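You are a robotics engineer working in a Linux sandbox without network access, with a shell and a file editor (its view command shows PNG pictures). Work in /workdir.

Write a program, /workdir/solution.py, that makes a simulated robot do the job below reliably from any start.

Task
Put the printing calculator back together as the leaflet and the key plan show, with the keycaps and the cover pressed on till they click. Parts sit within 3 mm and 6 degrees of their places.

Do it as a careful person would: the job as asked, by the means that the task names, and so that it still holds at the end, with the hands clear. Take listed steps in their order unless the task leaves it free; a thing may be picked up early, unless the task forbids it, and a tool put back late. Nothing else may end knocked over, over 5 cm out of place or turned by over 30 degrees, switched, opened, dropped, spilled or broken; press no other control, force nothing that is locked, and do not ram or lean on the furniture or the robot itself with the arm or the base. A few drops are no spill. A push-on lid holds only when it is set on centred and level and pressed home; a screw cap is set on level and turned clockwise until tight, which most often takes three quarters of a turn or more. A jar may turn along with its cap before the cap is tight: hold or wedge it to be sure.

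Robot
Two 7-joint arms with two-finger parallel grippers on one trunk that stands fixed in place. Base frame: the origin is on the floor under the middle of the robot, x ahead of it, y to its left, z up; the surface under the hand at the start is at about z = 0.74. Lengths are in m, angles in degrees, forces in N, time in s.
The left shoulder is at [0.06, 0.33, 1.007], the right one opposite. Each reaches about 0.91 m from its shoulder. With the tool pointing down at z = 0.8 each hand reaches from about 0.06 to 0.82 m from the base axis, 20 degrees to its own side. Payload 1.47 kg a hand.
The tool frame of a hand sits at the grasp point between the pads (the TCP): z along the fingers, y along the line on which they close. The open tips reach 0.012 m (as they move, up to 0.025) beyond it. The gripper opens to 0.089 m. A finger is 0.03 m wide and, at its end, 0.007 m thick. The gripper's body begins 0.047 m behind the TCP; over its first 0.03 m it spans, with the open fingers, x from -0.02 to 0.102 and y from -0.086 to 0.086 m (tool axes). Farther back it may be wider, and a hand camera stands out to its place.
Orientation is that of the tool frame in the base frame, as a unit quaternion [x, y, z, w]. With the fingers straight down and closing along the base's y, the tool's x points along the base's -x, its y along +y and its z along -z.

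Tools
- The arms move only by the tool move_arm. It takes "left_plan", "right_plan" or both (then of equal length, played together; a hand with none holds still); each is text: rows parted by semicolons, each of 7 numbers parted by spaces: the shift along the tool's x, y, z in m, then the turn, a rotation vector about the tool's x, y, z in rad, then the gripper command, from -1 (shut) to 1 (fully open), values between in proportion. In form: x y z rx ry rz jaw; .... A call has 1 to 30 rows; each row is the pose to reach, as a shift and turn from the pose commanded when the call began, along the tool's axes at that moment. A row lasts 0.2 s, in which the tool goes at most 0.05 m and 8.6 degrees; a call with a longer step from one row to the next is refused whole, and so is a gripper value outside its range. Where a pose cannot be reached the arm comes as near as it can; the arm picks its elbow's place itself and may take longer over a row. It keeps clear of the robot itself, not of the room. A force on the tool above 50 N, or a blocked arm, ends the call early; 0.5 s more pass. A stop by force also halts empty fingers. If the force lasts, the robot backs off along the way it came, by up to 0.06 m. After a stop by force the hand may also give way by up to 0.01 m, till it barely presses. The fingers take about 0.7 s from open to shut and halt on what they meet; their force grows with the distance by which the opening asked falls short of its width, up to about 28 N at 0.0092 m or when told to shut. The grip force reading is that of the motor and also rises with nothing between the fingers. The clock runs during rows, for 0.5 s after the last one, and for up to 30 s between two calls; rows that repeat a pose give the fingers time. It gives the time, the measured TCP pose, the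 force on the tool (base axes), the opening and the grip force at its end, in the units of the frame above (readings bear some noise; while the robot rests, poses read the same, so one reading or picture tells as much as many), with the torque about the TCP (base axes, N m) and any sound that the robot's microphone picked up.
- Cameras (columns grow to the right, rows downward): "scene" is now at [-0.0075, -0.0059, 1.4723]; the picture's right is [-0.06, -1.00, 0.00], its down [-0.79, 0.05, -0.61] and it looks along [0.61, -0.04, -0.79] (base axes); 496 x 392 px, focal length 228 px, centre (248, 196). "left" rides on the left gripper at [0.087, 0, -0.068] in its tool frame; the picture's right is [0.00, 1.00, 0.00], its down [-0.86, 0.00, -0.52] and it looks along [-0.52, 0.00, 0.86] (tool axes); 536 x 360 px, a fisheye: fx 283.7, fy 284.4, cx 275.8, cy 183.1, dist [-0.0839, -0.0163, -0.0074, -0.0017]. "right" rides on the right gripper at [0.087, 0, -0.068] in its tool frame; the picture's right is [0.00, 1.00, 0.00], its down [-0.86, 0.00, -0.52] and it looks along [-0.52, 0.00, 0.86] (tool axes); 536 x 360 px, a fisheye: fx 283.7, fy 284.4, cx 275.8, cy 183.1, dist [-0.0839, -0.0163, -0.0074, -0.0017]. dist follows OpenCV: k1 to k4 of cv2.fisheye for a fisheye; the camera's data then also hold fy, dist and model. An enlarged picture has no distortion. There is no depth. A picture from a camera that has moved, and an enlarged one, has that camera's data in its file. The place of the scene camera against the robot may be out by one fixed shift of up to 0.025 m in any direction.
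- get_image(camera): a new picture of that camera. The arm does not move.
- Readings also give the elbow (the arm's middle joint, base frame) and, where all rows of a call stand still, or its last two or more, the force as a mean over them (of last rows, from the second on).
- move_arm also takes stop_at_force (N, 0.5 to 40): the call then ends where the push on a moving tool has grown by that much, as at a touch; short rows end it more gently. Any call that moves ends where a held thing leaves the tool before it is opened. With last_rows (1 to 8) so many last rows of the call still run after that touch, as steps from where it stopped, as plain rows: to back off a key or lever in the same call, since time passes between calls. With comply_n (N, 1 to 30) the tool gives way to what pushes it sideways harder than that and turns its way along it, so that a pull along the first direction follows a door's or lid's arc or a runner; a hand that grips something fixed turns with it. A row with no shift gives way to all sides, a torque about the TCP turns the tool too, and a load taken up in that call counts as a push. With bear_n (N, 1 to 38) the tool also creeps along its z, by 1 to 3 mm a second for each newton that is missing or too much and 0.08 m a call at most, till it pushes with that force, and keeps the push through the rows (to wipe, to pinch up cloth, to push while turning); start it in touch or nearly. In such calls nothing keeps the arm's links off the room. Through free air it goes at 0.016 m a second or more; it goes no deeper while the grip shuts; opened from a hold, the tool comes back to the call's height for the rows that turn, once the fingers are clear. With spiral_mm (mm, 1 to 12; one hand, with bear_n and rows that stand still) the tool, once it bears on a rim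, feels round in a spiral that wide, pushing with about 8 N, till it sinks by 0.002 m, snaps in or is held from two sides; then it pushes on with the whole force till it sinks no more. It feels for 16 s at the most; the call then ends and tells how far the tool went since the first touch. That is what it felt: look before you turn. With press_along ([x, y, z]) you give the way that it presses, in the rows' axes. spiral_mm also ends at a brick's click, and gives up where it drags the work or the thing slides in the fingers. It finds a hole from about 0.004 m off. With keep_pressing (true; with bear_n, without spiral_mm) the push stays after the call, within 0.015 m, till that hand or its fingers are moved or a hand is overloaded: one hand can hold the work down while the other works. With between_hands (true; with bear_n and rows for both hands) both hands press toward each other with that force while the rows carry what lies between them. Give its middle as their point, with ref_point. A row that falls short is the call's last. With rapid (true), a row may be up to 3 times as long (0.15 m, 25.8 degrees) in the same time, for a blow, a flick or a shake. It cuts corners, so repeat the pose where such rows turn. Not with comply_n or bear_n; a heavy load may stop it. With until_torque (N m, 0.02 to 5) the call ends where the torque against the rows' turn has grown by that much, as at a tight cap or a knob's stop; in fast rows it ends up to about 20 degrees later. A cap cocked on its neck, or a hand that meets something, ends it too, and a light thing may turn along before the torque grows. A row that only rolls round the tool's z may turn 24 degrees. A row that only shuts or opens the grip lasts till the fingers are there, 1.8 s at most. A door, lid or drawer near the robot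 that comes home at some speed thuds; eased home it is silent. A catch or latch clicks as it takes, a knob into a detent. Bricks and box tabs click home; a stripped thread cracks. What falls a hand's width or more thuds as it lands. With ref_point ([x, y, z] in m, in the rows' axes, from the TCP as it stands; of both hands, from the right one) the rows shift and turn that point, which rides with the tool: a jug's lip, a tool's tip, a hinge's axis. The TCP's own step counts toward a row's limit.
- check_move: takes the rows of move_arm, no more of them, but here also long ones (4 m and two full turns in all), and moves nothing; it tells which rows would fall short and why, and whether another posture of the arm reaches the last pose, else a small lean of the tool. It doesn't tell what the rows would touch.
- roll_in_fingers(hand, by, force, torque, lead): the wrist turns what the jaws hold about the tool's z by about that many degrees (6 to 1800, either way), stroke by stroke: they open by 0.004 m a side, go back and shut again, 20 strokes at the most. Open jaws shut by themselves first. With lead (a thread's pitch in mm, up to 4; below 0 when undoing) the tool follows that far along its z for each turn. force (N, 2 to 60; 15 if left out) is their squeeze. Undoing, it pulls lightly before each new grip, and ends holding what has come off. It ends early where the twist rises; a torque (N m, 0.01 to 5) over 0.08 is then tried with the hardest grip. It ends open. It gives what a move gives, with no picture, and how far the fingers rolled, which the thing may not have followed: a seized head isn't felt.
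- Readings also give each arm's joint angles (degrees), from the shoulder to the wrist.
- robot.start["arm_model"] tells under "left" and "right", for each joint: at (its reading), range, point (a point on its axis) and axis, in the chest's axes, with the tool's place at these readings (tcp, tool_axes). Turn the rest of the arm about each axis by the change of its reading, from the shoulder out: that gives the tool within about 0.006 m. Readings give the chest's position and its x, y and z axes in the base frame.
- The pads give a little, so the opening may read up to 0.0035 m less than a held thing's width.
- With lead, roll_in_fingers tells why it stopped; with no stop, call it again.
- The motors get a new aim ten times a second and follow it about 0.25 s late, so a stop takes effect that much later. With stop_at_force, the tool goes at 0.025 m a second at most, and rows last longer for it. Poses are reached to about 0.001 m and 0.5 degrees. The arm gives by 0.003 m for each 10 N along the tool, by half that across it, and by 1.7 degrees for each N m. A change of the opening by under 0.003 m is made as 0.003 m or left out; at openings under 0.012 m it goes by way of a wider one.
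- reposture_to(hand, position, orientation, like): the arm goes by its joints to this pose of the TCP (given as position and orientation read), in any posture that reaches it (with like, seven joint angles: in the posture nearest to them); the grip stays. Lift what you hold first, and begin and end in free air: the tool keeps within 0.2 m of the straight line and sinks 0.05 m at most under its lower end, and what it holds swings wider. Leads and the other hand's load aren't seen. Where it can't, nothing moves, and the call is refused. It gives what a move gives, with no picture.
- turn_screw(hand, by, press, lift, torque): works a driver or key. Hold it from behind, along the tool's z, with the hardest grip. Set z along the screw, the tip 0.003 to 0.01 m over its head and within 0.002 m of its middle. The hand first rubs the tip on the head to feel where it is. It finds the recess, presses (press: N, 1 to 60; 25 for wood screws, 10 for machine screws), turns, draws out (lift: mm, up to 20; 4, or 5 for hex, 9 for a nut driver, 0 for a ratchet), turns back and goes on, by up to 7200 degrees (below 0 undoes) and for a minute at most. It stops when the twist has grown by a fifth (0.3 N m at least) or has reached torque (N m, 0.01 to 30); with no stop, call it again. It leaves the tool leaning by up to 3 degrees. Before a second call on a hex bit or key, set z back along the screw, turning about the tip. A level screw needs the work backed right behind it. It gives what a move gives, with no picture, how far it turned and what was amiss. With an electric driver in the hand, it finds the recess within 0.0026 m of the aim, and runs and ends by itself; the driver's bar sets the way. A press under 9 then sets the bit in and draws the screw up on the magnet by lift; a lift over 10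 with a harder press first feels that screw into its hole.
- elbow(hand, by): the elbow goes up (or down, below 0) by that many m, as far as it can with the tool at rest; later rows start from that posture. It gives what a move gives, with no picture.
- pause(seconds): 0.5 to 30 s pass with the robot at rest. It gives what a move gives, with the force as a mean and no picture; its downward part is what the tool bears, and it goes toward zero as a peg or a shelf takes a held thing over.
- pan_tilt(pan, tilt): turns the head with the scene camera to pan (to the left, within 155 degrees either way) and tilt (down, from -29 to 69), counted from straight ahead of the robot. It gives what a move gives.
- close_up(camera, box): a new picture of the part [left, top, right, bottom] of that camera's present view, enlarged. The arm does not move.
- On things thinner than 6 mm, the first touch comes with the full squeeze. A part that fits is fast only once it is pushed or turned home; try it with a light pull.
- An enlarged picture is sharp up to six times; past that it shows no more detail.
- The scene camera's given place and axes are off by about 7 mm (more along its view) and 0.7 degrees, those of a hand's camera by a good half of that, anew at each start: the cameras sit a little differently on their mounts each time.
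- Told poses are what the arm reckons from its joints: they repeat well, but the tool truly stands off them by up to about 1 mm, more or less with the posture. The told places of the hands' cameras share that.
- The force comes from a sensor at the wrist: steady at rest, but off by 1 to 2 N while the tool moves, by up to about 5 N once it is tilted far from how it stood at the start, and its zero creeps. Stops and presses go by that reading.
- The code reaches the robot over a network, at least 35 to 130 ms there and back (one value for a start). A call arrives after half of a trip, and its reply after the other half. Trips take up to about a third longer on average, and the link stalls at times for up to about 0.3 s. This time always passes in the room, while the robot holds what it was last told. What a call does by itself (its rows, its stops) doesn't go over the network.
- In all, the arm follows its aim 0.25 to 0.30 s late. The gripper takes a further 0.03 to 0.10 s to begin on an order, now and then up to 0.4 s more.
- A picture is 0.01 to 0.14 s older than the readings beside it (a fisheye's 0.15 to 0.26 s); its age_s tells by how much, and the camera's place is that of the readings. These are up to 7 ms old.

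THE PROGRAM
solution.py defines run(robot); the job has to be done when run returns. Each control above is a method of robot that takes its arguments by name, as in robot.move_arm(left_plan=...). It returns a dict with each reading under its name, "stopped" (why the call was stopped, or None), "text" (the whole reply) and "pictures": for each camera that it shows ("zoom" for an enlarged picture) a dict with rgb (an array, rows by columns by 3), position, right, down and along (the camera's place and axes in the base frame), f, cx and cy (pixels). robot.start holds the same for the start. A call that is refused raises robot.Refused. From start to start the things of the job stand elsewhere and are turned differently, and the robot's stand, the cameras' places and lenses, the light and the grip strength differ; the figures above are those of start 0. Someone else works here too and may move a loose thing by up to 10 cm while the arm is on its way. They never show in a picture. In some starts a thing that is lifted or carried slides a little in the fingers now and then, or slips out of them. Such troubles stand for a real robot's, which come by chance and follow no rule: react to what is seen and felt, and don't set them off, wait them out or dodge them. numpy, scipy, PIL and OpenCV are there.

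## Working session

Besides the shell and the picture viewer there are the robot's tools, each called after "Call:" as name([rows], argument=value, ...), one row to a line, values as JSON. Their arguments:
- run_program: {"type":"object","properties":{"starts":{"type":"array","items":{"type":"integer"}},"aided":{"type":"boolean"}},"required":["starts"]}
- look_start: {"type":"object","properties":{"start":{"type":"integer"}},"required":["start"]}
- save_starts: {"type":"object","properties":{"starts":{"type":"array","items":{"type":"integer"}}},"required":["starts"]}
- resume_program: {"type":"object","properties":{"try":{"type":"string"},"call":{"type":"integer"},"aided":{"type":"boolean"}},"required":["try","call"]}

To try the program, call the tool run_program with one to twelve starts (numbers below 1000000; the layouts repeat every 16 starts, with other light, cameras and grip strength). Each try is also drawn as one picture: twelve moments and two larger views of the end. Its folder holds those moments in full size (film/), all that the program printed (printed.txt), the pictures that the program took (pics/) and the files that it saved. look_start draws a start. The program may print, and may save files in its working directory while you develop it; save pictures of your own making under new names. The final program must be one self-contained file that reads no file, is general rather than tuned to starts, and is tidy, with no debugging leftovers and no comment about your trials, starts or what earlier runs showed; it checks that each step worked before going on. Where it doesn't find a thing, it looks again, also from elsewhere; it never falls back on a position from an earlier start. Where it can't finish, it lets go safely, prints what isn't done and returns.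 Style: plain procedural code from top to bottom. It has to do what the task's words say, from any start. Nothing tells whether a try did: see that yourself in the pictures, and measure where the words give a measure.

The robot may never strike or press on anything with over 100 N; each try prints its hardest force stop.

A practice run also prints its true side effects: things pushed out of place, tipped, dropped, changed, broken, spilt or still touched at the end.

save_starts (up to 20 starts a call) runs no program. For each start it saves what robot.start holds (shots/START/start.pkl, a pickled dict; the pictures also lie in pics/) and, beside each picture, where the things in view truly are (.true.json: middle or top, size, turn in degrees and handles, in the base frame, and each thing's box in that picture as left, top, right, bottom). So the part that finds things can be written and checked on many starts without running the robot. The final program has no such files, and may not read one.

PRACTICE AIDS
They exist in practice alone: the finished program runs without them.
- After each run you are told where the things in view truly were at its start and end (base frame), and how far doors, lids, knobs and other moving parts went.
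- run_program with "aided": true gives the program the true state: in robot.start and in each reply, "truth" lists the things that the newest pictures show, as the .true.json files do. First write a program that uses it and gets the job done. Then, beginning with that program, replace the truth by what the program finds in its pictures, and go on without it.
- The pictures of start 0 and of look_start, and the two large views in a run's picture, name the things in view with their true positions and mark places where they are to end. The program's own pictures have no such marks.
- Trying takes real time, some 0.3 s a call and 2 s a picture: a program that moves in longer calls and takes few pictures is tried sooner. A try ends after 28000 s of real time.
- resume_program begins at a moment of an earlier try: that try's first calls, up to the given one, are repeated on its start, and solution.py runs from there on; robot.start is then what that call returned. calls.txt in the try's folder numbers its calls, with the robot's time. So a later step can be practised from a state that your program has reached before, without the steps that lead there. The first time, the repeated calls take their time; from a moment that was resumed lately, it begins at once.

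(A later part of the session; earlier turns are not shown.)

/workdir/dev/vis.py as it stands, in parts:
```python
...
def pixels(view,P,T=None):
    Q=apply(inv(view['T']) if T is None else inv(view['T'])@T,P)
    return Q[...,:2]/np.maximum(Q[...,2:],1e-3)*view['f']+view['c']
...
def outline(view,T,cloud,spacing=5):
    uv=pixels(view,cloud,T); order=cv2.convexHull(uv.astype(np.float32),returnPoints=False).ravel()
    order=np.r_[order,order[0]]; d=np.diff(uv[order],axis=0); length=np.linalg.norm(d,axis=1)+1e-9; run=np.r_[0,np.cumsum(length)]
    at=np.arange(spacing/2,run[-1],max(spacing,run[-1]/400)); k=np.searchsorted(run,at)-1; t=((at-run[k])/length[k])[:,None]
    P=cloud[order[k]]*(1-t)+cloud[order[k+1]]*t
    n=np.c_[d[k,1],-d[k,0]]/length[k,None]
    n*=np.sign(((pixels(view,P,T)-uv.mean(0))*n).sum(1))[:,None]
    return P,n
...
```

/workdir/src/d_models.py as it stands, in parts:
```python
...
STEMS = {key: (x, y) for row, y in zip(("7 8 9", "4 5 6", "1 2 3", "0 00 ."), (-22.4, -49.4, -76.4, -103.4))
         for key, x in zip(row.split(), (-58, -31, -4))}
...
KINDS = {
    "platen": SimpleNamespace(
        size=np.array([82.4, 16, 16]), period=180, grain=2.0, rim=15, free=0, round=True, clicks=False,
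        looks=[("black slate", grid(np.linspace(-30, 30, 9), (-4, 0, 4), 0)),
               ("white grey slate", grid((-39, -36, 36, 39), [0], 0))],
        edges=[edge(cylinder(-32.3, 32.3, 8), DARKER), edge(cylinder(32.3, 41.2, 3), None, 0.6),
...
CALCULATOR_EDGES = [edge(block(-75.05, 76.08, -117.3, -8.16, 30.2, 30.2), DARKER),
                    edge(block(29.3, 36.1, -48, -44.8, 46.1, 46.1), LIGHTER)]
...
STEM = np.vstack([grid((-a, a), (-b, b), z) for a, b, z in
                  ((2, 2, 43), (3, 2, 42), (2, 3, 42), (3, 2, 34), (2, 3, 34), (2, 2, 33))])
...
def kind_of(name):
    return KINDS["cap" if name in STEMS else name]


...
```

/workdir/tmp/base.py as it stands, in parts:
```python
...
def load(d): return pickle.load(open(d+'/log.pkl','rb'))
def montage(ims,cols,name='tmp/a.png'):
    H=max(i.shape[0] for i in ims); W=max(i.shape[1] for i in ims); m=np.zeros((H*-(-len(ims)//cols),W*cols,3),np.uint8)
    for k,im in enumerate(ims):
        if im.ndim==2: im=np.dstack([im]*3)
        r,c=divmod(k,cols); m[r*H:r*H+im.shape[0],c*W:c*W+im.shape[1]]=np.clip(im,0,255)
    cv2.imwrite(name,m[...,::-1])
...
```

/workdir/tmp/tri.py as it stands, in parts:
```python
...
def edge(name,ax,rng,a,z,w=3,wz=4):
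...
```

View /workdir/runs/014_start17/film.png

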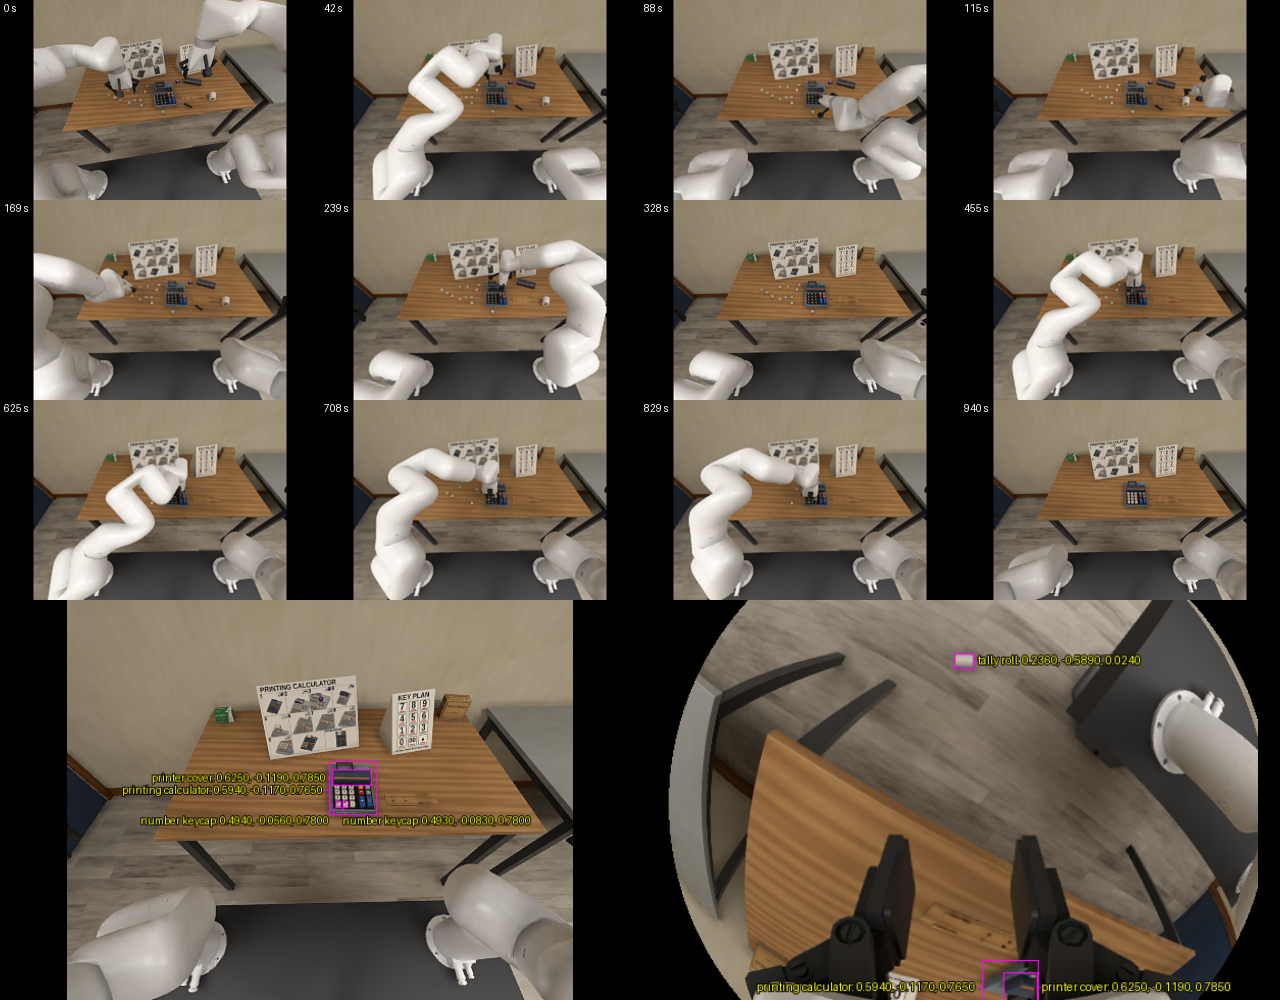

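```bash
cd /workdir && awk '/===== roll/,/===== 8 0/' runs/014_start17/out.txt | grep -v '\[#' | cut -c1-190 | head -40; echo; echo == 20;  awk '/===== roll 0/,/===== roll 3/' runs/014_start20/out.txt | grep -v '\[#' | cut -c1-190 | head -22; echo == 26;  awk '/===== roll 0/,/===== roll 3/' runs/014_start26/out.txt | grep -v '\[#' | cut -c1-190 | head -22
```

```text
===== roll 0 279.1
   plan roll right cost 0.5 [  0.     0.    18.77 127.28 127.28  -0.  ] [395.  85.] [596. -23.] [687.22 -96.15 793.95]
   located roll score 0.89 share 0.96 likeness 1.00 [ 503.3  -486.86  764.67   -0.01    0.    155.83] off [-0.23  0.25  0.27] False
   down short -0.3 r t 289.4 err [-1.   -0.54 -0.34] 0.26 F [0.1, -0.2, 0.7] gap 0.0648   snap
   shut r t 291.2 err [-1.2  -0.54 -0.04] 0.23 F [0.0, -0.1, 0.8] gap 0.0569   snap
   lifted r t 292.9 err [-1.3  -0.74  0.26] 0.23 F [0.1, -0.1, -0.1] gap 0.0569   snap
   arrived r t 300.7 err [-0.07 -1.06 -0.98] 0.22 F [-0.1, 0.2, 0.2] gap 0.0569   snap
   held roll share 0.79 (0.0, 0.0) change [-0.83 -1.31  0.04 -0.11  0.   -0.14]
   calc share 0.60 change [-0.15  0.32  0.11 -0.02 -0.01 -0.  ]
   held roll share 0.76 (0.0, 0.0) change [-0.12  0.09  0.13  0.06 -0.    0.37]
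   calc share 0.62 change [ 0.24 -0.22 -0.14  0.06 -0.03  0.03]
   trial [0. 0.] short 0.4 r t 308.3 err [ 0.07 -0.81  0.42] 0.20 F [-0.2, -0.3, 2.2] gap 0.0569   
   calc share 0.65 change [-0.41  0.15 -0.04  0.03 -0.02 -0.04]
   seated roll share 0.94 [ 0.66  0.48  0.33 -0.    0.1  -0.23]
===== 7 0 311.0
   plan 7 right cost 0.8 [  0.     0.    22.58 127.28 127.28  -0.  ] [371.  90.] [509. -30.] [574.44 -57.38 787.12]
   located . score 0.53 share 0.24 likeness 0.20 [ 429.33  -77.9   747.47    0.      0.   -145.98] off [-0.74  0.71 -0.  ] False
   FAILED 7
===== 7 1 319.0
   calculator found 0.9534246575342465
survey: kept ['00', '9', '3', '8', '.', '5', '4', '0', '2', '6', '1'] leads [('cap', [430.0, -78.0])]
   located 7 score 1.03 share 1.00 likeness 0.99 [430.37 -78.36 747.41   0.    -0.    34.39] off [ 0.37  0.14 -0.09] False
   plan 7 right cost 1.4 [  0.     0.    26.08 127.28 127.28  -0.  ] [372.  90.] [508. -30.] [574.18 -57.93 787.38]
   located 7 score 1.05 share 0.96 likeness 1.19 [430.5  -78.57 747.59   0.01   0.    34.14] off [ 0.13 -0.21  0.18] False
   down short -0.5 r t 351.4 err [ 0.8   0.17 -0.46] 0.36 F [-0.2, 0.1, 0.6] gap 0.0259   thud
   shut r t 352.7 err [ 0.8   0.17 -0.36] 0.36 F [0.0, -0.1, 0.9] gap 0.0184   thud
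   lifted r t 354.4 err [ 0.9   0.87 -0.96] 0.36 F [0.1, 0.0, 0.6] gap 0.018   thud
   arrived r t 361.5 err [ 0.43 -0.09 -0.19] 0.39 F [0.0, 0.0, 0.6] gap 0.018   thud
   held 7 share 1.00 (0.0, 0.0) change [-0.08  0.05 -1.24  0.04  0.89  0.7 ]
   calc share 0.67 change [-0.1   0.24 -0.06 -0.04 -0.01 -0.05]
   held 7 share 1.00 (0.0, 0.0) change [ 0.43 -0.11 -0.23  0.08  0.33  0.22]
   calc share 0.54 change [ 0.06 -0.02  0.34 -0.01 -0.01 -0.01]
   trial [0. 0.] short -0.0 r t 367.7 err [ 1.03  0.05 -0.01] 0.26 F [2.6, 0.8, 1.3] gap 0.018   
   press 20 at 1.3 r t 377.0 err [0. 0. 0.] 0.00 F [-1.0, -0.6, 2.5] gap 0.0 STOP  
   press 30 at 0.2 r t 381.1 err [0. 0. 0.] 0.00 F [0.3, -0.3, 1.5] gap 0.0 STOP  snap
   calc share 0.65 change [-0.06 -0.25 -0.37  0.02 -0.01  0.1 ]
   seated 7 share 1.00 [-0.07  0.04  0.55 -0.02 -0.15 -0.42]
===== 8 0 384.1

== 20
===== roll 0 299.0
   plan roll right cost 3.3 [   0.      6.2    22.08  116.4  -116.4    20.53] [392.  69.] [626. -24.] [789.   -48.84 793.95]
   located roll score 0.78 share 0.97 likeness 1.00 [ 534.46 -295.01  764.5    -0.02    0.    160.86] off [-0.3  -0.01  0.19] False
   down short 0.1 r t 308.0 err [ 0.64 -0.53  0.07] 0.33 F [0.0, 0.1, -0.5] gap 0.0648   snap
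   shut r t 309.7 err [ 0.64 -0.53  0.17] 0.33 F [0.1, -0.1, -0.4] gap 0.0569   snap
   lifted r t 311.5 err [ 1.24 -0.33 -0.23] 0.33 F [-0.2, 0.1, -1.3] gap 0.0569   snap
   arrived r t 318.4 err [ 0.28  0.36 -0.24] 0.07 F [-0.3, 0.4, -1.3] gap 0.0569   snap
   held roll share 0.63 (8.0, 8.0) change [-0.21  1.34  3.05  0.23  0.    0.26]
   calc share 0.52 change [-0.18  0.07 -0.01  0.02 -0.09 -0.1 ]
   held roll share 0.71 (0.0, 0.0) change [-0.05  0.49  0.15 -0.09 -0.   -0.06]
   calc share 0.41 change [-0.02 -0.01 -0.07 -0.01 -0.04  0.02]
   put down r t 328.8 err [ 0.19 -0.39 -0.52] 0.31 F [0.1, 0.0, -1.1] gap 0.0569   
   FAILED roll
===== roll 1 335.2
   calculator found 0.9408602150537635
survey: kept ['roll', '5', '2', '.', '7', '3', '1', '0', '9', '00', '4', '8', '6'] leads []
   plan roll right cost 3.3 [   0.     10.13   22.75  110.4  -110.4    29.58] [402.  66.] [590. -28.] [788.65 -48.88 794.06]
   located roll score 0.77 share 0.96 likeness 1.00 [ 533.52 -297.34  764.83    3.55   21.03  159.73] off [-0.94 -2.33  0.33] False
   down short -0.4 r t 353.9 err [ 0.92 -0.32 -0.4 ] 0.32 F [-0.3, 0.1, -0.2] gap 0.0631   
   shut r t 355.6 err [ 1.02 -0.32 -0.2 ] 0.31 F [-0.3, -0.2, -0.2] gap 0.0569   
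   lifted r t 357.4 err [ 0.42 -0.62  0.3 ] 0.27 F [-0.2, 0.1, -1.3] gap 0.0569   
   arrived r t 364.3 err [ 0.01  0.15 -0.36] 0.42 F [-0.3, 0.6, -1.4] gap 0.0569   
== 26
===== roll 0 316.0
   plan roll right cost 0.1 [  -0.     -0.     18.77 -127.28  127.28    0.  ] [332.   3.] [335. -23.] [ 435.85 -174.04  794.21]
   located roll score 0.85 share 0.43 likeness 1.00 [ 444.97 -456.22  764.19    0.     -0.     79.98] off [-1.68  2.21  0.13] False
   FAILED roll
===== roll 1 322.2
   calculator found 0.8745762711864407
survey: kept ['0', '00', '7', '5', '8', '1', '6', '2', '.', '4', '3', '9'] leads [('roll', [450.0, -462.0]), ('cap', [580.0, 592.0]), ('cap', [728.0, 590.0])]
   located roll score 1.01 share 0.68 likeness 1.00 [ 446.39 -458.03  764.06    0.     -0.     76.95] off [-3.61  4.47  0.06] False
   plan roll right cost 0.1 [  0.     0.    18.77 127.28 127.28  -0.  ] [332.   5.] [336. -23.] [ 436.3  -173.72  794.15]
   located roll score 0.86 share 0.43 likeness 1.00 [ 444.98 -456.34  764.19    0.     -0.     79.96] off [-1.41  1.69  0.13] False
   FAILED roll
===== roll 2 355.1
   calculator found 0.87248322147651
survey: kept ['0', '00', '7', '5', '8', '1', '6', '2', '.', '4', '3', '9'] leads [('roll', [450.0, -462.0]), ('cap', [580.0, 592.0]), ('cap', [940.0, 590.0])]
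   located roll score 1.01 share 0.67 likeness 1.00 [ 445.98 -458.3   764.07    0.     -0.01   76.97] off [-4.02  4.2   0.07] False
   plan roll right cost 1.0 [   0.      6.2    22.08  116.4  -116.4    20.53] [310.   6.] [316. -24.] [ 436.19 -173.76  794.31]
   located roll score 0.86 share 0.43 likeness 1.00 [ 443.72 -456.22  764.02    0.     -0.     82.41] off [-2.26  2.08 -0.05] False
   FAILED roll
===== roll 3 385.6
```

```bash
cd /workdir && cat >> tmp/base.py <<'E'
def views(run):
    out={}
    with open('runs/%s/views.pkl'%run,'rb') as f:
        while True:
            try: d=pickle.load(f)
            except Exception: break
            out[d['n']]=d
    return out
def as_view(d): return SimpleNamespace(pose=d['vpose'],f=d['f'],centre=d['centre'],image=cv2.imdecode(d['jpg'],1)[...,::-1].astype(np.float32))
def overlay(d,size=500,lines=True):
    v=as_view(d); im=np.clip(255*(v.image/255)**0.7,0,255).astype(np.uint8).copy(); t=d['tag'].split()
    sh=[]
    if t[0]=='calc': sh=CALCULATOR_EDGES+[edge(STEM+(x,y,0)) for x,y in STEMS.values()]
    elif len(t)>1 and t[1] in list(KINDS)+list(STEMS): sh=kind_of(t[1]).edges
    for s in sh*lines:
        p,_=outline(v,d['pose'],s)
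        for a in pixels(v,p,d['pose'])[::2]: cv2.circle(im,tuple((np.clip(a,-999,9999)*16-8).astype(int)),10,(0,255,0),-1,16,4)
    k=size/max(im.shape[:2]); im=cv2.resize(im,None,fx=k,fy=k,interpolation=cv2.INTER_AREA)
    cv2.putText(im,'%d %s'%(d['n'],d['tag']),(3,14),0,0.5,(255,255,0),1); return im
E
cat > tmp/v.py <<'E'
# v.py cols size run:n,n,n run:n ...
exec(open('/workdir/tmp/base.py').read())
ims=[]
for a in sys.argv[3:]:
    r,ns=a.split(':'); V=views(r); ims+=[overlay(V[int(n)],int(sys.argv[2])) for n in ns.split(',')]
montage(ims,int(sys.argv[1]))
E
cat > tmp/log.sh <<'E'
#!/bin/bash
# log.sh run 'from-regex' lines : compact log
awk -v a="$2" '$0~a{f=1} f' /workdir/runs/$1/out.txt | sed -z 's/\n *\[#\([0-9]*\)[^]]*\]/ #\1/g' | sed -E 's/ +/ /g; s/\[ /[/g; s/(snap|thud|click)+/\1/' | grep -v '^ AT' | cut -c1-${4:-170} | head -$3
E
chmod +x tmp/log.sh; sed -n 1,200p dev/xlib.py | grep -n -A22 "def fk\|def ik" | head -60; python - <<'E'
import pickle
s=pickle.load(open('/workdir/shots/0/start.pkl','rb'))
for h in ('left','right'):
    m=s['arm_model'][h]
    for k,v in m.items(): print(h,k,v)
E
```

```text
64:def fk(h,q):
65-    m=S['am'][h]; R=np.eye(3); t=S['chest'].copy(); A=[];O=[]
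66-    for a,p,d in zip(m['axis'],m['point'],q-np.radians(m['at'])):
67-        a=np.array(a)/np.linalg.norm(a); Rj=axis_rot(a,d); A.append(R@a); O.append(R@p+t)
68-        t=t+R@(p-Rj@p); R=R@Rj
69-    p=R@m['tcp']+t; A=np.array(A)
70-    return p,R@np.array(m['tool_axes']).T,np.vstack([np.cross(A,p-np.array(O)).T,A.T])
71:def ik(h,p,R):
72-    m=S['am'][h]; lim=np.radians(m['range']); lo=lim[:,0]+0.12; hi=lim[:,1]-0.12
73-    sh=np.array(m['point'][0])+S['chest']; w=p-0.247*R[:,2]-sh; az=np.arctan2(w[1],w[0])*m['axis'][0][2]
74-    best=None
75-    for q7 in (-2.0,0,2.0):
76-        q0=np.array([az,0.2,0,1.5,0,1.3,q7]); q=q0.copy()
77-        for it in range(60):
78-            pp,RR,J=fk(h,q); e=np.r_[p-pp,0.25*Rot.from_matrix(R@RR.T).as_rotvec()]; J[3:]*=0.25
79-            Jp=J.T@np.linalg.inv(J@J.T+1e-4*np.eye(6))
80-            g=np.array([az-q[0],0,-q[2],0,-0.3*q[4],0,-4*np.sign(q[6])*max(0,abs(q[6])-2.6)])*(0.3 if it<45 else 0)
81-            dq=Jp@e+g-Jp@(J@g); dq*=min(1,0.4/(np.abs(dq).max()+1e-9)); q=np.clip(q+dq,lo,hi)
82-        err=np.linalg.norm(e)
83-        c=err*1000+abs(q[2])+0.3*abs(q[4])
84-        if best is None or c<best[0]: best=(c,err,q)
85-    return best[2] if best[1]<3e-4 else None
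86-def init(robot):
87-    note(robot.start,'start'); S['am']=robot.start['arm_model']; S['chest']=np.array(robot.start['chest position'])
88-def jump(robot,h,p,R,tag=''):
89-    p=np.array(p,float); q=ik(h,p,R)
90-    if q is None: P(tag,'no ik'); return None
91-    try: r=note(robot.reposture_to(hand=h,position=[float(v) for v in p],orientation=[float(v) for v in Rot.from_matrix(R).as_quat()],like=[float(v) for v in np.degrees(q)]),tag)
92-    except robot.Refused as e:
93-        P(tag,'refused',e); return None
left at [103.49, -39.26, -80.81, 107.33, -39.16, 82.21, -148.43]
left range [[-175.0, 175.0], [-116.0, 118.0], [-175.0, 175.0], [-3.0, 181.0], [-175.0, 175.0], [-95.0, 178.0], [-175.0, 175.0]]
left point [[0.06, 0.33, 0.0], [0.06, 0.33, 0.0], [0.1032, 0.5103, 0.2269], [0.1521, 0.4919, 0.2322], [0.4739, 0.352, 0.2458], [0.4739, 0.352, 0.2458], [0.5389, 0.3123, 0.1489]]
left axis [[0.0, 0.0, -1.0], [0.9724, -0.2332, 0.0], [-0.1476, -0.6153, -0.7743], [0.3336, 0.7061, -0.6247], [-0.8449, 0.5179, 0.1342], [0.5228, 0.8525, 0.0014], [-0.0019, -0.0005, 1.0]]
left slides [False, False, False, False, False, False, False]
left tcp [0.5392, 0.3123, -0.0008]
left tool_axes [[-1.0, -0.0009, -0.0019], [-0.0009, 1.0, 0.0005], [0.0019, 0.0005, -1.0]]
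right at [59.56, -21.48, -20.58, 115.34, -7.45, 84.97, -139.1]
right range [[-175.0, 175.0], [-116.0, 118.0], [-175.0, 175.0], [-3.0, 181.0], [-175.0, 175.0], [-95.0, 178.0], [-175.0, 175.0]]
right point [[0.06, -0.33, 0.0], [0.06, -0.33, 0.0], [0.0056, -0.4225, 0.2726], [0.0447, -0.3924, 0.2906], [0.3141, -0.1719, 0.3369], [0.3141, -0.1719, 0.3369], [0.3714, -0.1222, 0.2399]]
right axis [[0.0, 0.0, 1.0], [-0.8621, 0.5067, 0.0], [-0.1856, -0.3157, 0.9305], [-0.6413, 0.7564, 0.1288], [0.7523, 0.6529, -0.0884], [-0.6555, 0.7552, -0.0005], [-0.0002, -0.0008, -1.0]]
right slides [False, False, False, False, False, False, False]
right tcp [0.3714, -0.1223, 0.0901]
right tool_axes [[-1.0, -0.001, 0.0002], [-0.001, 1.0, -0.0008], [-0.0002, -0.0008, -1.0]]
```

```bash
cd /workdir && sleep 1; tmp/log.sh 014_start21 "===== 7 0" 75; echo; tmp/log.sh 014_start25 "===== 7 0" 32
```

```text
===== 7 0 279.8
 plan 7 left cost 0.5 [0. 0. 22.58 127.28 127.28 -0. ] [324. -20.] [555. 34.] [566.12 -42.96 787.47]
 located 7 score 1.02 share 0.97 likeness 1.12 [416.38 146.38 747.75 0. -0.03 -136.74] off [-0.03 -1.27 0.19] False #46
 down short 0.1 l t 295.8 err [-1.07 -0.69 0.07] 0.15 F [0.1, -0.2, -0.2] gap 0.026 
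 shut l t 297.0 err [-1.07 -0.69 0.17] 0.15 F [0.0, -0.3, -0.1] gap 0.0181 
 lifted l t 298.8 err [-0.87 -0.59 -0.13] 0.18 F [0.2, 0.0, -0.6] gap 0.0181 
 arrived l t 303.6 err [-0.29 -0.48 -0.71] 0.20 F [-0.1, 0.0, -0.8] gap 0.0181 
 held 7 share 1.00 (0.0, 0.0) change [0.69 1.03 -0.69 0.29 0.31 0.03] #47
 calc share 0.62 change [1.13 -0.19 -0.03 -0.01 -0.02 -0.15] #48
 held 7 share 1.00 (0.0, 0.0) change [0.43 -0.2 -0.08 0. 0.08 -0.07] #49
 calc share 0.50 change [0.1 -0.04 0.12 0.01 -0.01 -0.02] #50
 put down l t 311.1 err [-1.33 -0.55 0.05] 0.31 F [-0.1, 0.2, -0.1] gap 0.0181 
 FAILED 7
===== 7 1 317.4
 calculator found 0.9226519337016574
survey: kept ['9', '0', '1', '00', '3', '.', '6', '5', '7', '2', '4', '8'] leads [('cap', [763.0, -130.0])] #51
 plan 7 left cost 1.1 [0. 0. 26.08 127.28 127.28 -0. ] [325. -19.] [555. 34.] [565.15 -43.02 788.53]
 located 7 score 1.02 share 0.92 likeness 1.12 [414.16 146.43 747.9 0. -0.04 -136.75] off [-2.22 0.05 0.15] False #52
 down short 0.3 l t 335.3 err [-0.95 -0.74 0.32] 0.27 F [0.3, 0.1, -0.3] gap 0.0239 
 shut l t 336.4 err [-0.85 -0.74 0.42] 0.27 F [0.1, -0.1, -0.2] gap 0.0181 
 lifted l t 338.2 err [-0.65 -0.44 0.02] 0.27 F [0.1, -0.6, -0.3] gap 0.0181 
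 arrived l t 342.9 err [-0.66 -0.19 -0.52] 0.13 F [0.1, -0.4, -0.9] gap 0.0181 
 held 7 share 1.00 (0.0, 0.0) change [0.91 0.83 -0.51 0.1 0.34 0.05] #53
 calc share 0.60 change [1.13 1.08 -1.04 0.01 0.02 -0.25] #54
 held 7 share 1.00 (0.0, 0.0) change [0.4 -0.1 -0.31 -0.08 0.04 0.03] #55
 calc share 0.47 change [0.03 -0.21 0.29 0.01 -0.01 -0.01] #56
 put down l t 350.4 err [-0.96 -0.93 0.31] 0.19 F [-0.1, -0.2, -0.5] gap 0.0181 
 FAILED 7
===== 7 2 357.0
 calculator found 0.9279778393351801
survey: kept ['9', '0', '1', '7', '00', '.', '6', '3', '5', '4', '8', '2'] leads [('cap', [763.0, -130.0])] #57
 plan 7 right cost 1.9 [0. 0. 22.58 127.28 127.28 -0. ] [518. -100.] [507. -32.] [565.19 -43.04 788.49]
 located 7 score 1.02 share 0.92 likeness 1.15 [413.41 146.99 747.81 -0. -0.03 -137.01] off [-0.75 0.56 -0.09] False #58
 down short 0.8 r t 379.5 err [-0.81 0.5 0.81] 0.14 F [0.5, 0.3, 0.0] gap 0.026 
 shut r t 380.7 err [-0.81 0.5 0.91] 0.14 F [0.5, 0.1, 0.4] gap 0.0181 
 lifted r t 382.3 err [-1.11 0. 1.01] 0.14 F [0.5, 0.1, 0.4] gap 0.0181 
 arrived r t 388.1 err [-0.65 -0.09 0.22] 0.39 F [0.5, 0.5, 0.4] gap 0.0181 
 held 7 share 1.00 (0.0, 0.0) change [0.98 -0.98 -0.59 -0.17 0.36 -0.06] #59
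 calc share 0.65 change [0.1 1.12 -0.96 -0.03 0.01 -0.09] #60
 held 7 share 1.00 (0.0, 0.0) change [0.57 -0.44 -0.23 -0.01 0.31 -0.08] #61
 calc share 0.55 change [-0.15 0. 0.05 -0. -0.01 0. ] #62
 trial [0. 0.] short -1.1 r t 394.9 err [0.74 -0.13 1.62] 0.39 F [3.1, 0.7, 0.8] gap 0.0181 
 press 20 at 0.2 r t 404.1 err [0. 0. 0.] 0.00 F [0.4, 0.5, 1.0] gap 0.0 STOP snap
 calc share 0.64 change [-0.08 -0.31 -0.46 0.02 0.02 0.13] #63
 seated 7 share 1.00 [-0.06 0.07 0.26 -0.05 -0.07 -0.06] #64
===== 8 0 406.9
 plan 8 left cost 3.1 [0. 0. 26.08 127.28 127.28 -0. ] [262. 69.] [571. 36.] [564.82 -69.94 787.11]
 located 8 score 1.01 share 1.00 likeness 1.17 [397.96 339.28 747.72 0.01 -0. -19.21] off [-0.03 -0.91 0.21] False #65
 down short -1.0 l t 423.2 err [-2.46 -0.27 -1. ] 0.45 F [-0.3, 0.1, -0.7] gap 0.0267 snap
 shut l t 424.4 err [-2.36 -0.27 -0.9 ] 0.45 F [0.0, -0.2, 0.0] gap 0.0181 snap
 lifted l t 426.1 err [-2.66 -0.87 -0.8 ] 0.45 F [-0.4, -0.2, -0.9] gap 0.0181 snap
 arrived l t 427.9 err [0. 0. 0.] 0.00 F [-0.3, -0.1, -0.8] gap 0.0 STOP thud
 put down l t 430.5 err [-0.2 -0.2 0. ] 0.20 F [-0.2, 0.3, -0.6] gap 0.0 thud
 FAILED 8
===== 8 1 430.5
 calculator found 0.9104046242774566
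survey: kept ['0', '9', '1', '3', '5', '00', '2', '6', '.', '4'] leads [('cap', [382.0, 334.0]), ('cap', [763.0, -130.0])] #66
 located 1 score 0.64 share 0.37 likeness 0.42 [760.3 -127.88 747.5 0. -0. -108.09] off [-2.7 1.62 0. ] False #67
 located 7 score 0.66 share 0.28 likeness 0.47 [761.2 -128.41 747.49 0. -0. 79.55] off [-1.8 1.09 -0.01] False #68
 located 7 score 0.65 share 0.47 likeness 0.01 [759.43 -128.3 747.52 -0. 0. -100.43] off [-3.57 1.2 0.02] False #69
 located 8 score 1.04 share 1.00 likeness 0.55 [382.92 334.52 747.47 0. -0. 159.23] off [0.92 0.52 -0.03] False #70
 located 4 score 1.04 share 1.00 likeness 0.55 [382.85 334.12 747.66 0. -0.01 159.08] off [0.85 0.12 0.16] False #71
 located 4 score 1.03 share 0.98 likeness 0.54 [383.17 334.36 747.66 -0. -0.01 -110.34] off [1.17 0.36 0.16] False #72
 sweep [680. -90. 740.] [('cap', [757.0, -128.0]), ('cap', [542.0, 40.0]), ('cap', [763.0, -88.0]), ('cap', [760.0, -106.0])] #73
 located 1 score 0.62 share 0.40 likeness 0.45 [759.77 -127.84 747.5 -0. 0. -108.02] off [2.77 0.16 -0. ] False #74
 located 1 score 0.66 share 0.21 likeness 0.44 [756.42 -127.07 747.51 0. -0. -119.82] off [-0.58 0.93 0.01] False #75
 located . score 0.68 share 0.19 likeness 0.36 [758.47 -136.44 747.51 -0.01 -0. 82.93] off [1.47 -8.44 0.01] False #76
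 located 5 score 1.01 share 1.00 likeness 0.99 [536.49 32. 747.56 -0.01 -0.03 137.7 ] off [-6.01 -8. 0.06] False #77
 located . score 0.41 share 0.46 likeness 0.31 [767.75 -85.65 747.5 -0. -0. -99.93] off [4.75 1.85 0. ] False #78
 located . score 0.60 share 0.08 likeness 0.40 [763.15 -87.35 747.5 0. 0. -97.1 ] off [0.15 0.15 -0. ] False #79
 located . score 0.41 share 0.31 likeness 0.35 [767.84 -82.51 747.5 0. -0. -100.39] off [4.84 4.99 -0. ] False #80
 located . score 0.50 share 0.35 likeness 0.30 [763.64 -106.4 747.5 -0. 0. -100.47] off [3.64 -0.9 -0. ] False #81
 located . score 0.66 share 0.24 likeness 0.18 [765.05 -106.17 747.52 0. 0. -99.58] off [5.05 -0.67 0.02] False #82
 located . score 0.59 share 0.36 likeness 0.01 [760.69 -127.62 747.47 -0. -0. 69.34] off [0.69 -22.12 -0.03] False #83
 sweep [860. -90. 740.] [('cap', [718.0, -197.0]), ('cap', [712.0, -178.0]), ('cap', [722.0, -214.0]), ('cap', [812.0, -173.0]), ('cap', [769.0, -134.0]), ('cap', [728.0,

===== 7 0 333.0
 plan 7 left cost 0.4 [0. 0. 22.58 127.28 127.28 -0. ] [329. 11.] [416. 44.] [454.79 37.8 786.98]
 located 7 score 1.04 share 0.97 likeness 1.06 [453.55 231.53 747.85 0. -0.01 -92.98] off [0.34 -0.43 0.32] False #46
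 down short 0.6 l t 351.5 err [0.95 0.27 0.57] 0.16 F [0.1, 0.0, -0.1] gap 0.0255 
 shut l t 352.9 err [0.85 0.37 0.57] 0.16 F [-0.2, 0.0, -0.2] gap 0.0 
 FAILED 7
===== 7 1 355.8
 calculator found 0.9416445623342176
survey: kept ['0', '00', '3', '2', '1', '8', '5', '6', '9', '4', '.'] leads [('cap', [445.0, 296.0]), ('cap', [300.0, -300.0]), ('cap', [328.0, -298.0]), ('7', [454.0, 23
 located . score 0.39 share 0.61 likeness 0.27 [281.02 -308.85 747.5 0. 0. 89.58] off [-18.48 -8.35 -0. ] False #48
 located 8 score 0.51 share 0.24 likeness 0.39 [301. -299.2 747.49 0. -0. 179.81] off [1.5 1.3 -0.01] False #49
 not spotted cap [] #50
 not spotted cap [(0.2618887295078558, array([[0.87, -0.5 , 0. , 308. ],
 [0.5 , 0.87, 0. , -290.5 ],
 [0. , 0. , 1. , 747.5 ],
 [0. , 0. , 0. , 1. ]]))] #51
 not spotted cap [] #52
 not spotted 7 [] #53
 not spotted 7 [] #54
 not spotted 7 [] #55
 located 7 score 1.03 share 1.00 likeness 0.99 [444.36 296.83 747.55 -0. 0. -99.66] off [-0.64 0.33 0.05] False #56
 plan 7 left cost 6.5 [0. 0.17 29.19 -116.4 -116.4 -20.53] [232. -6.] [362. 52.] [455.33 37.57 787.22]
 located 7 score 1.01 share 0.99 likeness 1.19 [444.21 296.61 747.75 0.01 -0.02 -99.59] off [-0.16 -0.22 0.19] False #57
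 down short -1.6 l t 482.3 err [2.14 -0.89 -1.64] 0.24 F [0.3, 0.5, -0.4] gap 0.0255 
 shut l t 483.5 err [2.04 -0.79 -1.74] 0.33 F [0.0, 0.2, -0.4] gap 0.0179 
 lifted l t 485.2 err [2.24 -1.09 -1.94] 0.24 F [-0.2, 0.0, -0.3] gap 0.0179 
 arrived l t 490.1 err [0.74 -0.21 -1.57] 0.55 F [0.0, 0.0, 0.1] gap 0.0179 
 held 7 share 1.00 (0.0, 0.0) change [0.7 0.61 -0.54 -0.05 0.96 0.5 ] #58
 calc share 0.82 change [0.16 -0.31 -0.08 0.02 -0.01 0.11] #59
 held 7 share 1.00 (0.0, 0.0) change [0.64 -0.07 -0.01 -0.09 0.35 0.04] #60
 calc share 0.80 change [-0.08 -0.06 0. 0.01 0. -0.02] #61
 trial [0. 0.] short 4.6 l t 495.2 err [0. 0. 0.] 0.00 F [-0.6, 0.7, -0.1] gap 0.0179 STOP 
```

```bash
cd /workdir && timeout 100 python tmp/v.py 4 380 014_start21:70,50,56,62,67 014_start20:44,46 014_start26:41 ; tmp/log.sh 014_start20 "===== roll 0" 11 | grep -o "calc share.*" ; tmp/log.sh 014_start26 "===== roll 0" 3 | tail -1; tmp/log.sh 014_start18 "calibrated" 30 230
```

```text
calc share 0.52 change [-0.18 0.07 -0.01 0.02 -0.09 -0.1 ] #44
calc share 0.41 change [-0.02 -0.01 -0.07 -0.01 -0.04 0.02] #46
 located roll score 0.85 share 0.43 likeness 1.00 [444.97 -456.22 764.19 0. -0. 79.98] off [-1.68 2.21 0.13] False #39
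calibrated left 27 3 [-2.67 -0.73 4.1 -0.13 0.13 -0.13 602.93 -11.92 -90.08 -0.04] 0.7715048496793505 [0.48 0.45 0.41 0.22 0.27 0.19]
 calculator found 0.9472727272727273
 calculator found 0.9555873925501432
 calculator found 0.6
 calculator found 0.8910714285714286
 calculator found 0.9423076923076923
calibrated right 27 4 [0.65 3.06 0.44 0.36 0.06 0.34 602.6 -10.91 -89.96 0.04] 0.9488718759606604 [0.17 0.58 0.44 0.3 0.22 0.16]
 calculator found 0.9628865979381444
scene mount [-20.32 -6.79 4.29 -0.18 -0.31 -0.19]
 calculator found 0.9078947368421053
survey: kept [] leads [('cover', [766.0, -365.0]), ('roll', [638.0, -358.0]), ('cartridge', [774.0, 94.0]), ('platen', [734.0, -198.0]), ('cap', [679.0, 204.0]), ('cap', [541.0, 156.0]), ('cap', [805.0, 194.0]), ('cap', [696.0, 12
 located roll score 1.02 share 1.00 likeness 1.00 [633.26 -354.34 767.02 5.88 -1.34 151.55] off [-4.24 3.16 3.02] True #2
 located cover score 0.72 share 1.00 likeness 1.00 [765.41 -361.85 755.47 0.06 0.01 64.02] off [-0.59 3.15 1.17] False #3
 located platen score 0.90 share 0.73 likeness 1.00 [732.72 -195.46 747.94 0. -0. 131.19] off [-1.28 2.54 -0.06] False #4
 located cartridge score 0.99 share 0.99 likeness 1.00 [774.68 93.22 750.94 0. -0. 0.39] off [1.18 -0.78 -0.16] False #5
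 located 9 score 1.04 share 1.00 likeness 0.99 [807.67 147.93 747.56 0. 0.01 101.8 ] off [-0.33 -1.57 0.06] False #6
 located . score 1.04 share 1.00 likeness 1.00 [805.63 193.37 747.63 0. 0. 77.18] off [0.63 -1.13 0.13] False #7
 located 8 score 1.04 share 1.00 likeness 1.00 [679.73 202.04 747.57 0. 0. 132.77] off [0.73 -1.46 0.07] False #8
 located 4 score 1.02 share 1.00 likeness 0.99 [697.32 275.5 747.59 0. 0. 165.9 ] off [0.32 -1.5 0.09] False #9
 located 6 score 1.01 share 1.00 likeness 0.99 [649.88 347.23 747.67 -0. 0. 18.56] off [0.88 -0.27 0.17] False #10
 located 0 score 1.04 share 1.00 likeness 0.99 [607.83 263.03 747.62 0. 0. 88.82] off [0.83 -0.47 0.12] False #11
 located 1 score 1.04 share 1.00 likeness 0.99 [593.99 216.12 747.65 -0.01 -0.03 135.39] off [0.49 -0.88 0.15] False #12
 located 7 score 1.04 share 1.00 likeness 0.99 [542.77 196.19 747.62 0.02 -0.02 -70.84] off [0.27 -1.31 0.12] False #13
 located 3 score 1.03 share 1.00 likeness 0.99 [542.29 154.53 747.59 0.02 -0. -19.5 ] off [1.29 -0.97 0.09] False #14
 located 00 score 1.01 share 1.00 likeness 0.99 [625.77 112.28 747.56 -0. 0. -21.13] off [0.77 -1.22 0.06] False #15
 located 2 score 1.05 share 1.00 likeness 0.99 [695.73 121.97 747.51 -0. 0. 86.04] off [0.23 -0.53 0.01] False #16
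 located 5 score 1.04 share 1.00 likeness 0.99 [469.22 301.08 747.62 -0.01 0.01 68.57] off [1.72 1.58 0.12] False #17
loose {'roll': [633.0, -354.0, 767.0, 152], 'cover': [765.0, -362.0, 755.0, 64], 'platen': [733.0, -195.0, 748.0, 131], 'cartridge': [775.0, 93.0, 751.0, 0], '9': [808.0, 148.0, 748.0, 102], '.': [806.0, 193.0, 748.0, 77], '8': [6
===== platen 0 184.3
 plan platen right cost 1.0 [-0. 0. 20.04 0. 180. 0. ] [610. -60.] [593. 59.] [632.54 13.17 783.72]
```

View /workdir/tmp/a.png

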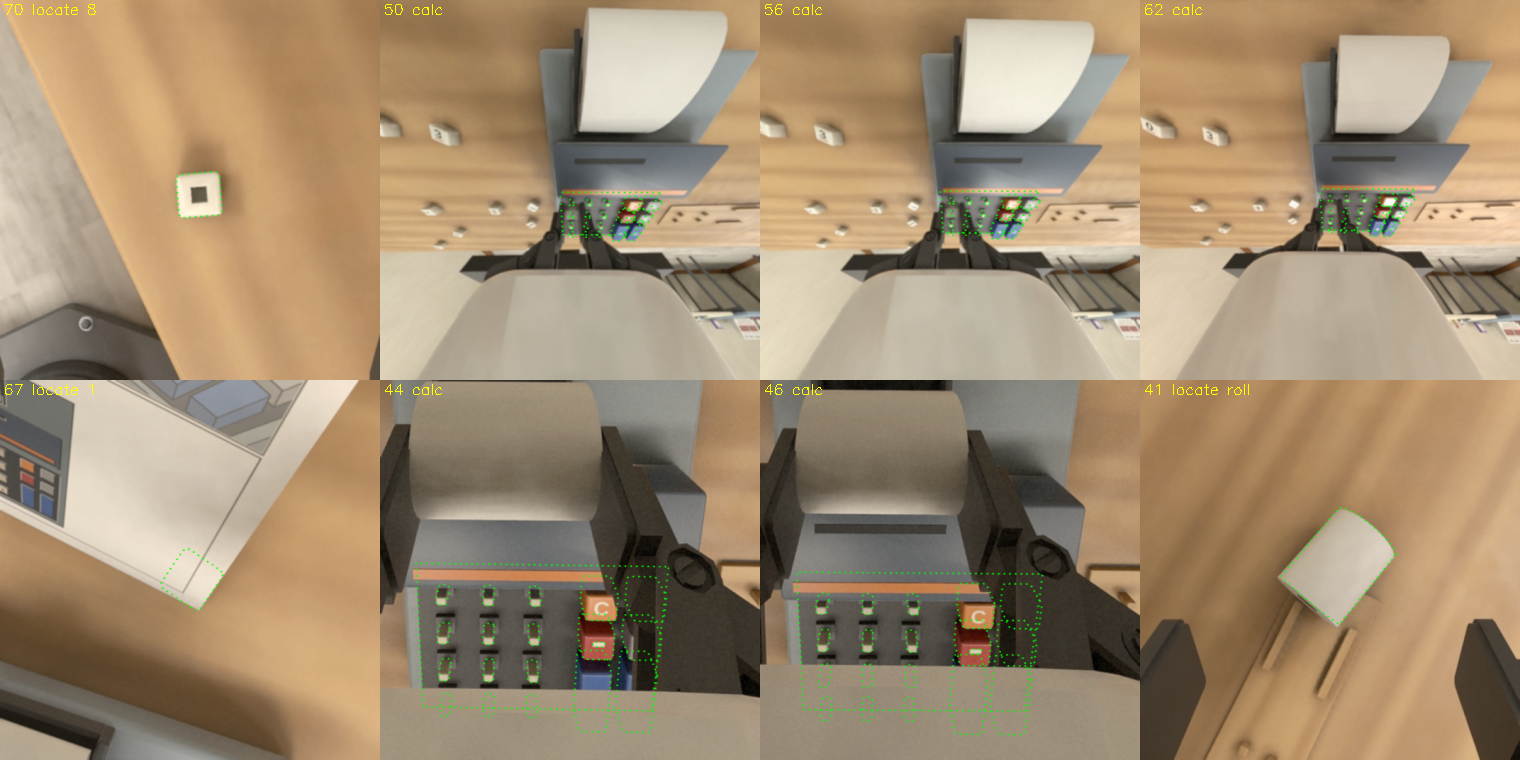

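```bash
cd /workdir && tmp/log.sh 014_start18 "===== cover 0" 12 200; echo == 22; tmp/log.sh 014_start22 "draw near" 200 | grep -E "draw|plan|direct|=====|survey|pulled|trial|press|seated" | head -40; echo == 27; tmp/log.sh 014_start27 "===== platen 0" 400 | grep -E "plan|direct|=====|FAIL|STOP.*thud|gap 0.0 |put down|unspot|not spot" | grep -v press | head -70
```

```text
===== cover 0 382.1
 calculator found 0.9155555555555556
survey: kept ['8', '9', '.', '3', '2', '6', '4', '0', '7', '00', '1', '5'] leads [('cover', [778.0, -344.0]), ('roll', [862.0, 62.0])] #41
 not spotted roll [(0.29960510524734474, array([[0.16, -0.99, 0. , 870. ],
 [0.99, 0.16, 0. , 82.5 ],
 [0. , 0. , 1. , 764. ],
 [0. , 0. , 0. , 1. ]]))] #42
 located roll score 0.40 share 0.13 likeness 1.00 [861.01 63.12 763.98 0. -0. 83.89] off [-1.49 0.62 -0.02] False #43
 located roll score 0.47 share 0.19 likeness 1.00 [878.15 78.91 764.04 0. -0. 74.16] off [15.65 16.41 0.04] False #44
 sweep [680. -90. 740.] [] #45
 sweep [680. 90. 740.] [] #46
 sweep [860. -90. 740.] [] #47
== 22
draw near [-167.65 0. 0. ] ['9', '00', '2', '4', '8', '0']
 plan 9 right cost 0.9 [0. 0. 22.58 127.28 127.28 -0. ] [548. -23.] [596. -8.] [540. 140. 747.5]
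 plan 00 left cost 3.3 [-0. -4.47 24.5 122.05 -122.05 10.68] [626. 39.] [428. 2.] [600. 300. 747.5]
survey: kept ['cover', 'roll', 'cartridge', 'platen', '0', '8', '3', '1', '4', '2', '6', '5', '.', '9', '7'] leads [('cap', [613.0, -66.0]), ('00', [638.0, -120.0])] #20
draw near [-167.54 0. 0. ] ['0', '8', '4', '2', '00']
 plan 0 left cost 0.1 [0. 0. 22.58 127.28 127.28 -0. ] [575. -35.] [465. -9.] [600. 300. 747.5]
 plan 8 left cost 0.0 [0. 0. 22.58 127.28 127.28 -0. ] [521. 17.] [548. -4.] [680. 260. 747.5]
 plan 4 left cost 0.1 [0. 0. 22.58 127.28 127.28 -0. ] [537. 42.] [425. 7.] [560. 360. 747.5]
 plan 2 left cost 0.6 [-0. 0. 22.58 0. 180. 0. ] [628. -4.] [524. 11.] [660. 340. 747.5]
survey: kept ['cover', 'roll', 'cartridge', 'platen', '8', '1', '9', '.', '0', '3', '6', '2', '00', '4', '7', '5'] leads [] #28
draw near [-167.54 0. 0. ] ['2', '00']
 plan 2 left cost 0.6 [-0. 0. 22.58 0. 180. 0. ] [628. -4.] [524. 11.] [660. 340. 747.5]
survey: kept ['cover', 'roll', 'cartridge', 'platen', '8', '1', '9', '.', '3', '0', '6', '2', '00', '4', '7', '5'] leads [] #29
===== platen 0 372.1
 direct 8.347452289780895 aside None
 plan platen right cost 8.3 [-8.32 0. 25.66 177.27 -0. 31.26] [508. 48.] [637. -20.] [830.31 -59.31 783.01]
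 trial [0. 0.] short 0.4 r t 417.1 err [-0.27 0.84 0.4 ] 0.21 F [-0.3, -0.5, 0.3] gap 0.016 
 seated platen share 0.80 [0.02 -0.4 0.29 -0. -0.14 0.04] #36
===== cartridge 0 419.7
 direct None aside 3.127091919960103
 plan cartridge right cost 3.1 [0. 1.48 27.06 -122.05 -122.05 -10.68] [636. 10.] [504. -63.] [560. 0. 751.1]
 plan cartridge right cost 4.2 [1.77 0. 28.12 -0. -160. -0. ] [454. 37.] [601. -26.] [761.45 -58.21 780.9 ]
 trial [0. 0.] short 5.6 r t 468.7 err [0. 0. 0.] 0.00 F [-0.7, -0.2, 0.7] gap 0.03 STOP 
 trial [0.9 0. ] short -0.3 r t 473.4 err [0.51 0.07 -0.26] 0.29 F [0.1, -0.2, 0.2] gap 0.03 
 seated cartridge share 0.93 [-0.62 -0.18 -0.47 -0.12 1.47 -0.18] #44
===== cover 0 476.1
 direct 16.92426346095566 aside None
 plan cover right cost 16.9 [35.23 -0. 29.18 -169.14 0. 61.56] [635. 78.] [556. 145.] [805.71 -59.63 787.06]
 trial [0. 0.] short 0.2 r t 508.1 err [-0.21 0.35 0.21] 0.27 F [-0.3, 0.3, 1.1] gap 0.056 
 press 20 at 0.4 r t 523.6 err [0. 0. 0.] 0.00 F [1.2, 0.5, 2.3] gap 0.0 STOP snap
 seated cover share 0.97 [-0.03 -0.2 0.67 -0.1 -0.01 0.39] #51
===== roll 0 526.5
 direct None aside None
 plan 00 right cost 0.1 [-0. -0. 22.58 -127.28 127.28 0. ] [537. -33.] [523. 4.] [560. 0. 747.5]
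===== roll 1 559.9
survey: kept ['roll', '8', '1', '9', '.', '00', '0', '3', '6', '4', '2', '7', '5'] leads [] #53
 direct None aside None
 plan 00 right cost 0.0 [-0. -0. 22.58 -127.28 127.28 0. ] [523. 4.] [523. 4.] [560. 0. 747.5]
===== roll 2 606.0
survey: kept ['roll', '8', '1', '9', '.', '6', '00', '3', '0', '2', '7', '4', '5'] leads [] #55
== 27
===== platen 0 176.0
 plan platen right cost 1.0 [-0. 0. 20.04 0. 180. 0. ] [271. -56.] [569. 61.] [625.29 -24.94 784.67]
 put down r t 215.2 err [0.2 0.01 -0.13] 0.13 F [0.3, 0.1, 0.0] gap 0.0158 
 FAILED platen
===== platen 1 221.4
 plan platen right cost 1.0 [0. -0. 20.04 -180. 0. 0. ] [271. -56.] [569. 61.] [625.37 -24.96 784.58]
 put down r t 265.7 err [0.33 -0.19 -0.09] 0.25 F [-0.2, 0.5, 0.0] gap 0.0155 
 FAILED platen
===== platen 2 271.8
 plan platen right cost 1.0 [0. -0. 22.54 -180. 0. 0. ] [269. -56.] [569. 61.] [625.36 -24.94 784.6 ]
===== cartridge 0 345.4
 plan cartridge right cost 1.7 [-0. 0. 25. 0. 180. 0.] [638. 76.] [538. 67.] [625.42 -93.41 781.1 ]
===== cover 0 372.3
 plan cover right cost 5.2 [-16.51 0. 27.23 -0. -170. -0. ] [638. -90.] [546. 65.] [625.89 -48.88 786.51]
===== roll 0 414.5
 plan roll right cost 0.8 [0. 0. 18.77 127.28 127.28 -0. ] [364. 65.] [623. -26.] [687.56 -24.89 793.98]
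 put down r t 440.9 err [-0.57 -0.45 0.15] 0.26 F [0.1, 0.3, -0.5] gap 0.0569 snap
 FAILED roll
===== roll 1 447.5
 plan roll right cost 0.8 [-0. -0. 18.77 -127.28 127.28 0. ] [364. 65.] [624. -26.] [687.21 -25.23 795.4 ]
 not spotted roll [] #55
 FAILED roll
===== roll 2 462.2
 plan roll right cost 1.1 [-0. -6.2 22.08 -116.4 -116.4 -20.53] [395. 40.] [604. -27.] [687.15 -25.22 795.47]
===== 7 0 526.6
 plan 7 left cost 0.5 [0. 0. 22.58 127.28 127.28 -0. ] [460. 16.] [530. 32.] [573.36 9.38 787.26]
 FAILED 7
===== 7 1 541.7
 plan 7 right cost 0.6 [0. 0. 22.58 127.28 127.28 -0. ] [385. -66.] [542. -34.] [572.95 9.25 788.55]
===== 8 0 595.0
 plan 8 left cost 2.8 [0. 0. 26.08 127.28 127.28 -0. ] [399. 60.] [546. 34.] [573.37 -17.9 787.06]
===== 9 0 642.3
 plan 9 left cost 3.3 [0. 0. 26.08 127.28 127.28 -0. ] [424. 100.] [563. 36.] [573.47 -45.98 787.32]
===== 4 0 682.9
 plan 4 left cost 3.4 [0. -0. 26.08 -180. 0. 0. ] [534. 105.] [510. -57.] [546.69 8.24 787.19]
===== 5 0 723.3
 plan 5 left cost 2.7 [0. -0. 26.08 -180. 0. 0. ] [526. -2.] [526. -54.] [546.62 -19.34 787.33]
===== 6 0 758.1
 plan 6 left cost 3.1 [0. 0. 26.08 127.28 127.28 -0. ] [356. -80.] [542. 38.] [546.45 -46.65 787.11]
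===== 1 0 799.0
 plan 1 left cost 1.4 [0. 0. 26.08 127.28 127.28 -0. ] [545. 89.] [488. 35.] [520.02 8.03 787.2 ]
===== 2 0 836.8
 direct None aside None
 plan 3 left cost 0.0 [0. 0. 22.58 127.28 127.28 -0. ] [429. 6.] [421. 14.] [500. 100. 747.5]
 put down l t 853.8 err [-0.05 0.9 -1.13] 0.15 F [0.2, -0.4, 0.2] gap 0.018 snap
===== 2 1 860.5
 direct None aside None
 plan 3 left cost 0.0 [0. 0. 22.58 127.28 127.28 -0. ] [421. 14.] [421. 14.] [500. 100. 747.5]
===== 2 2 880.5
 direct None aside None
 plan 3 left cost 0.0 [0. 0. 22.58 127.28 127.28 -0. ] [420. 14.] [421. 14.] [500. 100. 747.5]
 put down l t 915.5 err [-0.09 0. -0.55] 0.11 F [0.3, 0.1, 0.1] gap 0.018 snap
===== 2 3 921.9
 direct None aside None
 plan 3 left cost 0.0 [0. 0. 22.58 127.28 127.28 -0. ] [421. 14.] [421. 14.] [500. 100. 747.5]
 put down l t 948.5 err [-0.14 0.24 0.12] 0.30 F [0.3, 0.1, 0.7] gap 0.018 snap
===== 2 4 954.7
 direct None aside None
 plan 3 left cost 0.0 [0. 0. 22.58 127.28 127.28 -0. ] [421. 14.] [421. 14.] [500. 100. 747.5]
 put down l t 983.5 err [0.07 0.4 -0.52] 0.01 F [0.1, 0.2, 0.0] gap 0.018 snap
===== 2 5 989.9
 direct None aside None
 plan 3 left cost 0.0 [0. 0. 22.58 127.28 127.28 -0. ] [421. 14.] [421. 14.] [500. 100. 747.5]
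===== 2 6 1009.0
 direct None aside None
 plan 3 left cost 0.0 [0. 0. 22.58 127.28 127.28 -0. ] [421. 13.] [421. 13.] [500. 100. 747.5]
 put down l t 1044.1 err [0.44 -0.33 0.38] 0.20 F [0.5, -0.3, 0.1] gap 0.018 snap
===== 2 7 1050.4
 direct None aside None
 plan 3 left cost 0.0 [0. 0. 22.58 127.28 127.28 -0. ] [421. 13.] [421. 13.] [500. 100. 747.5]
```

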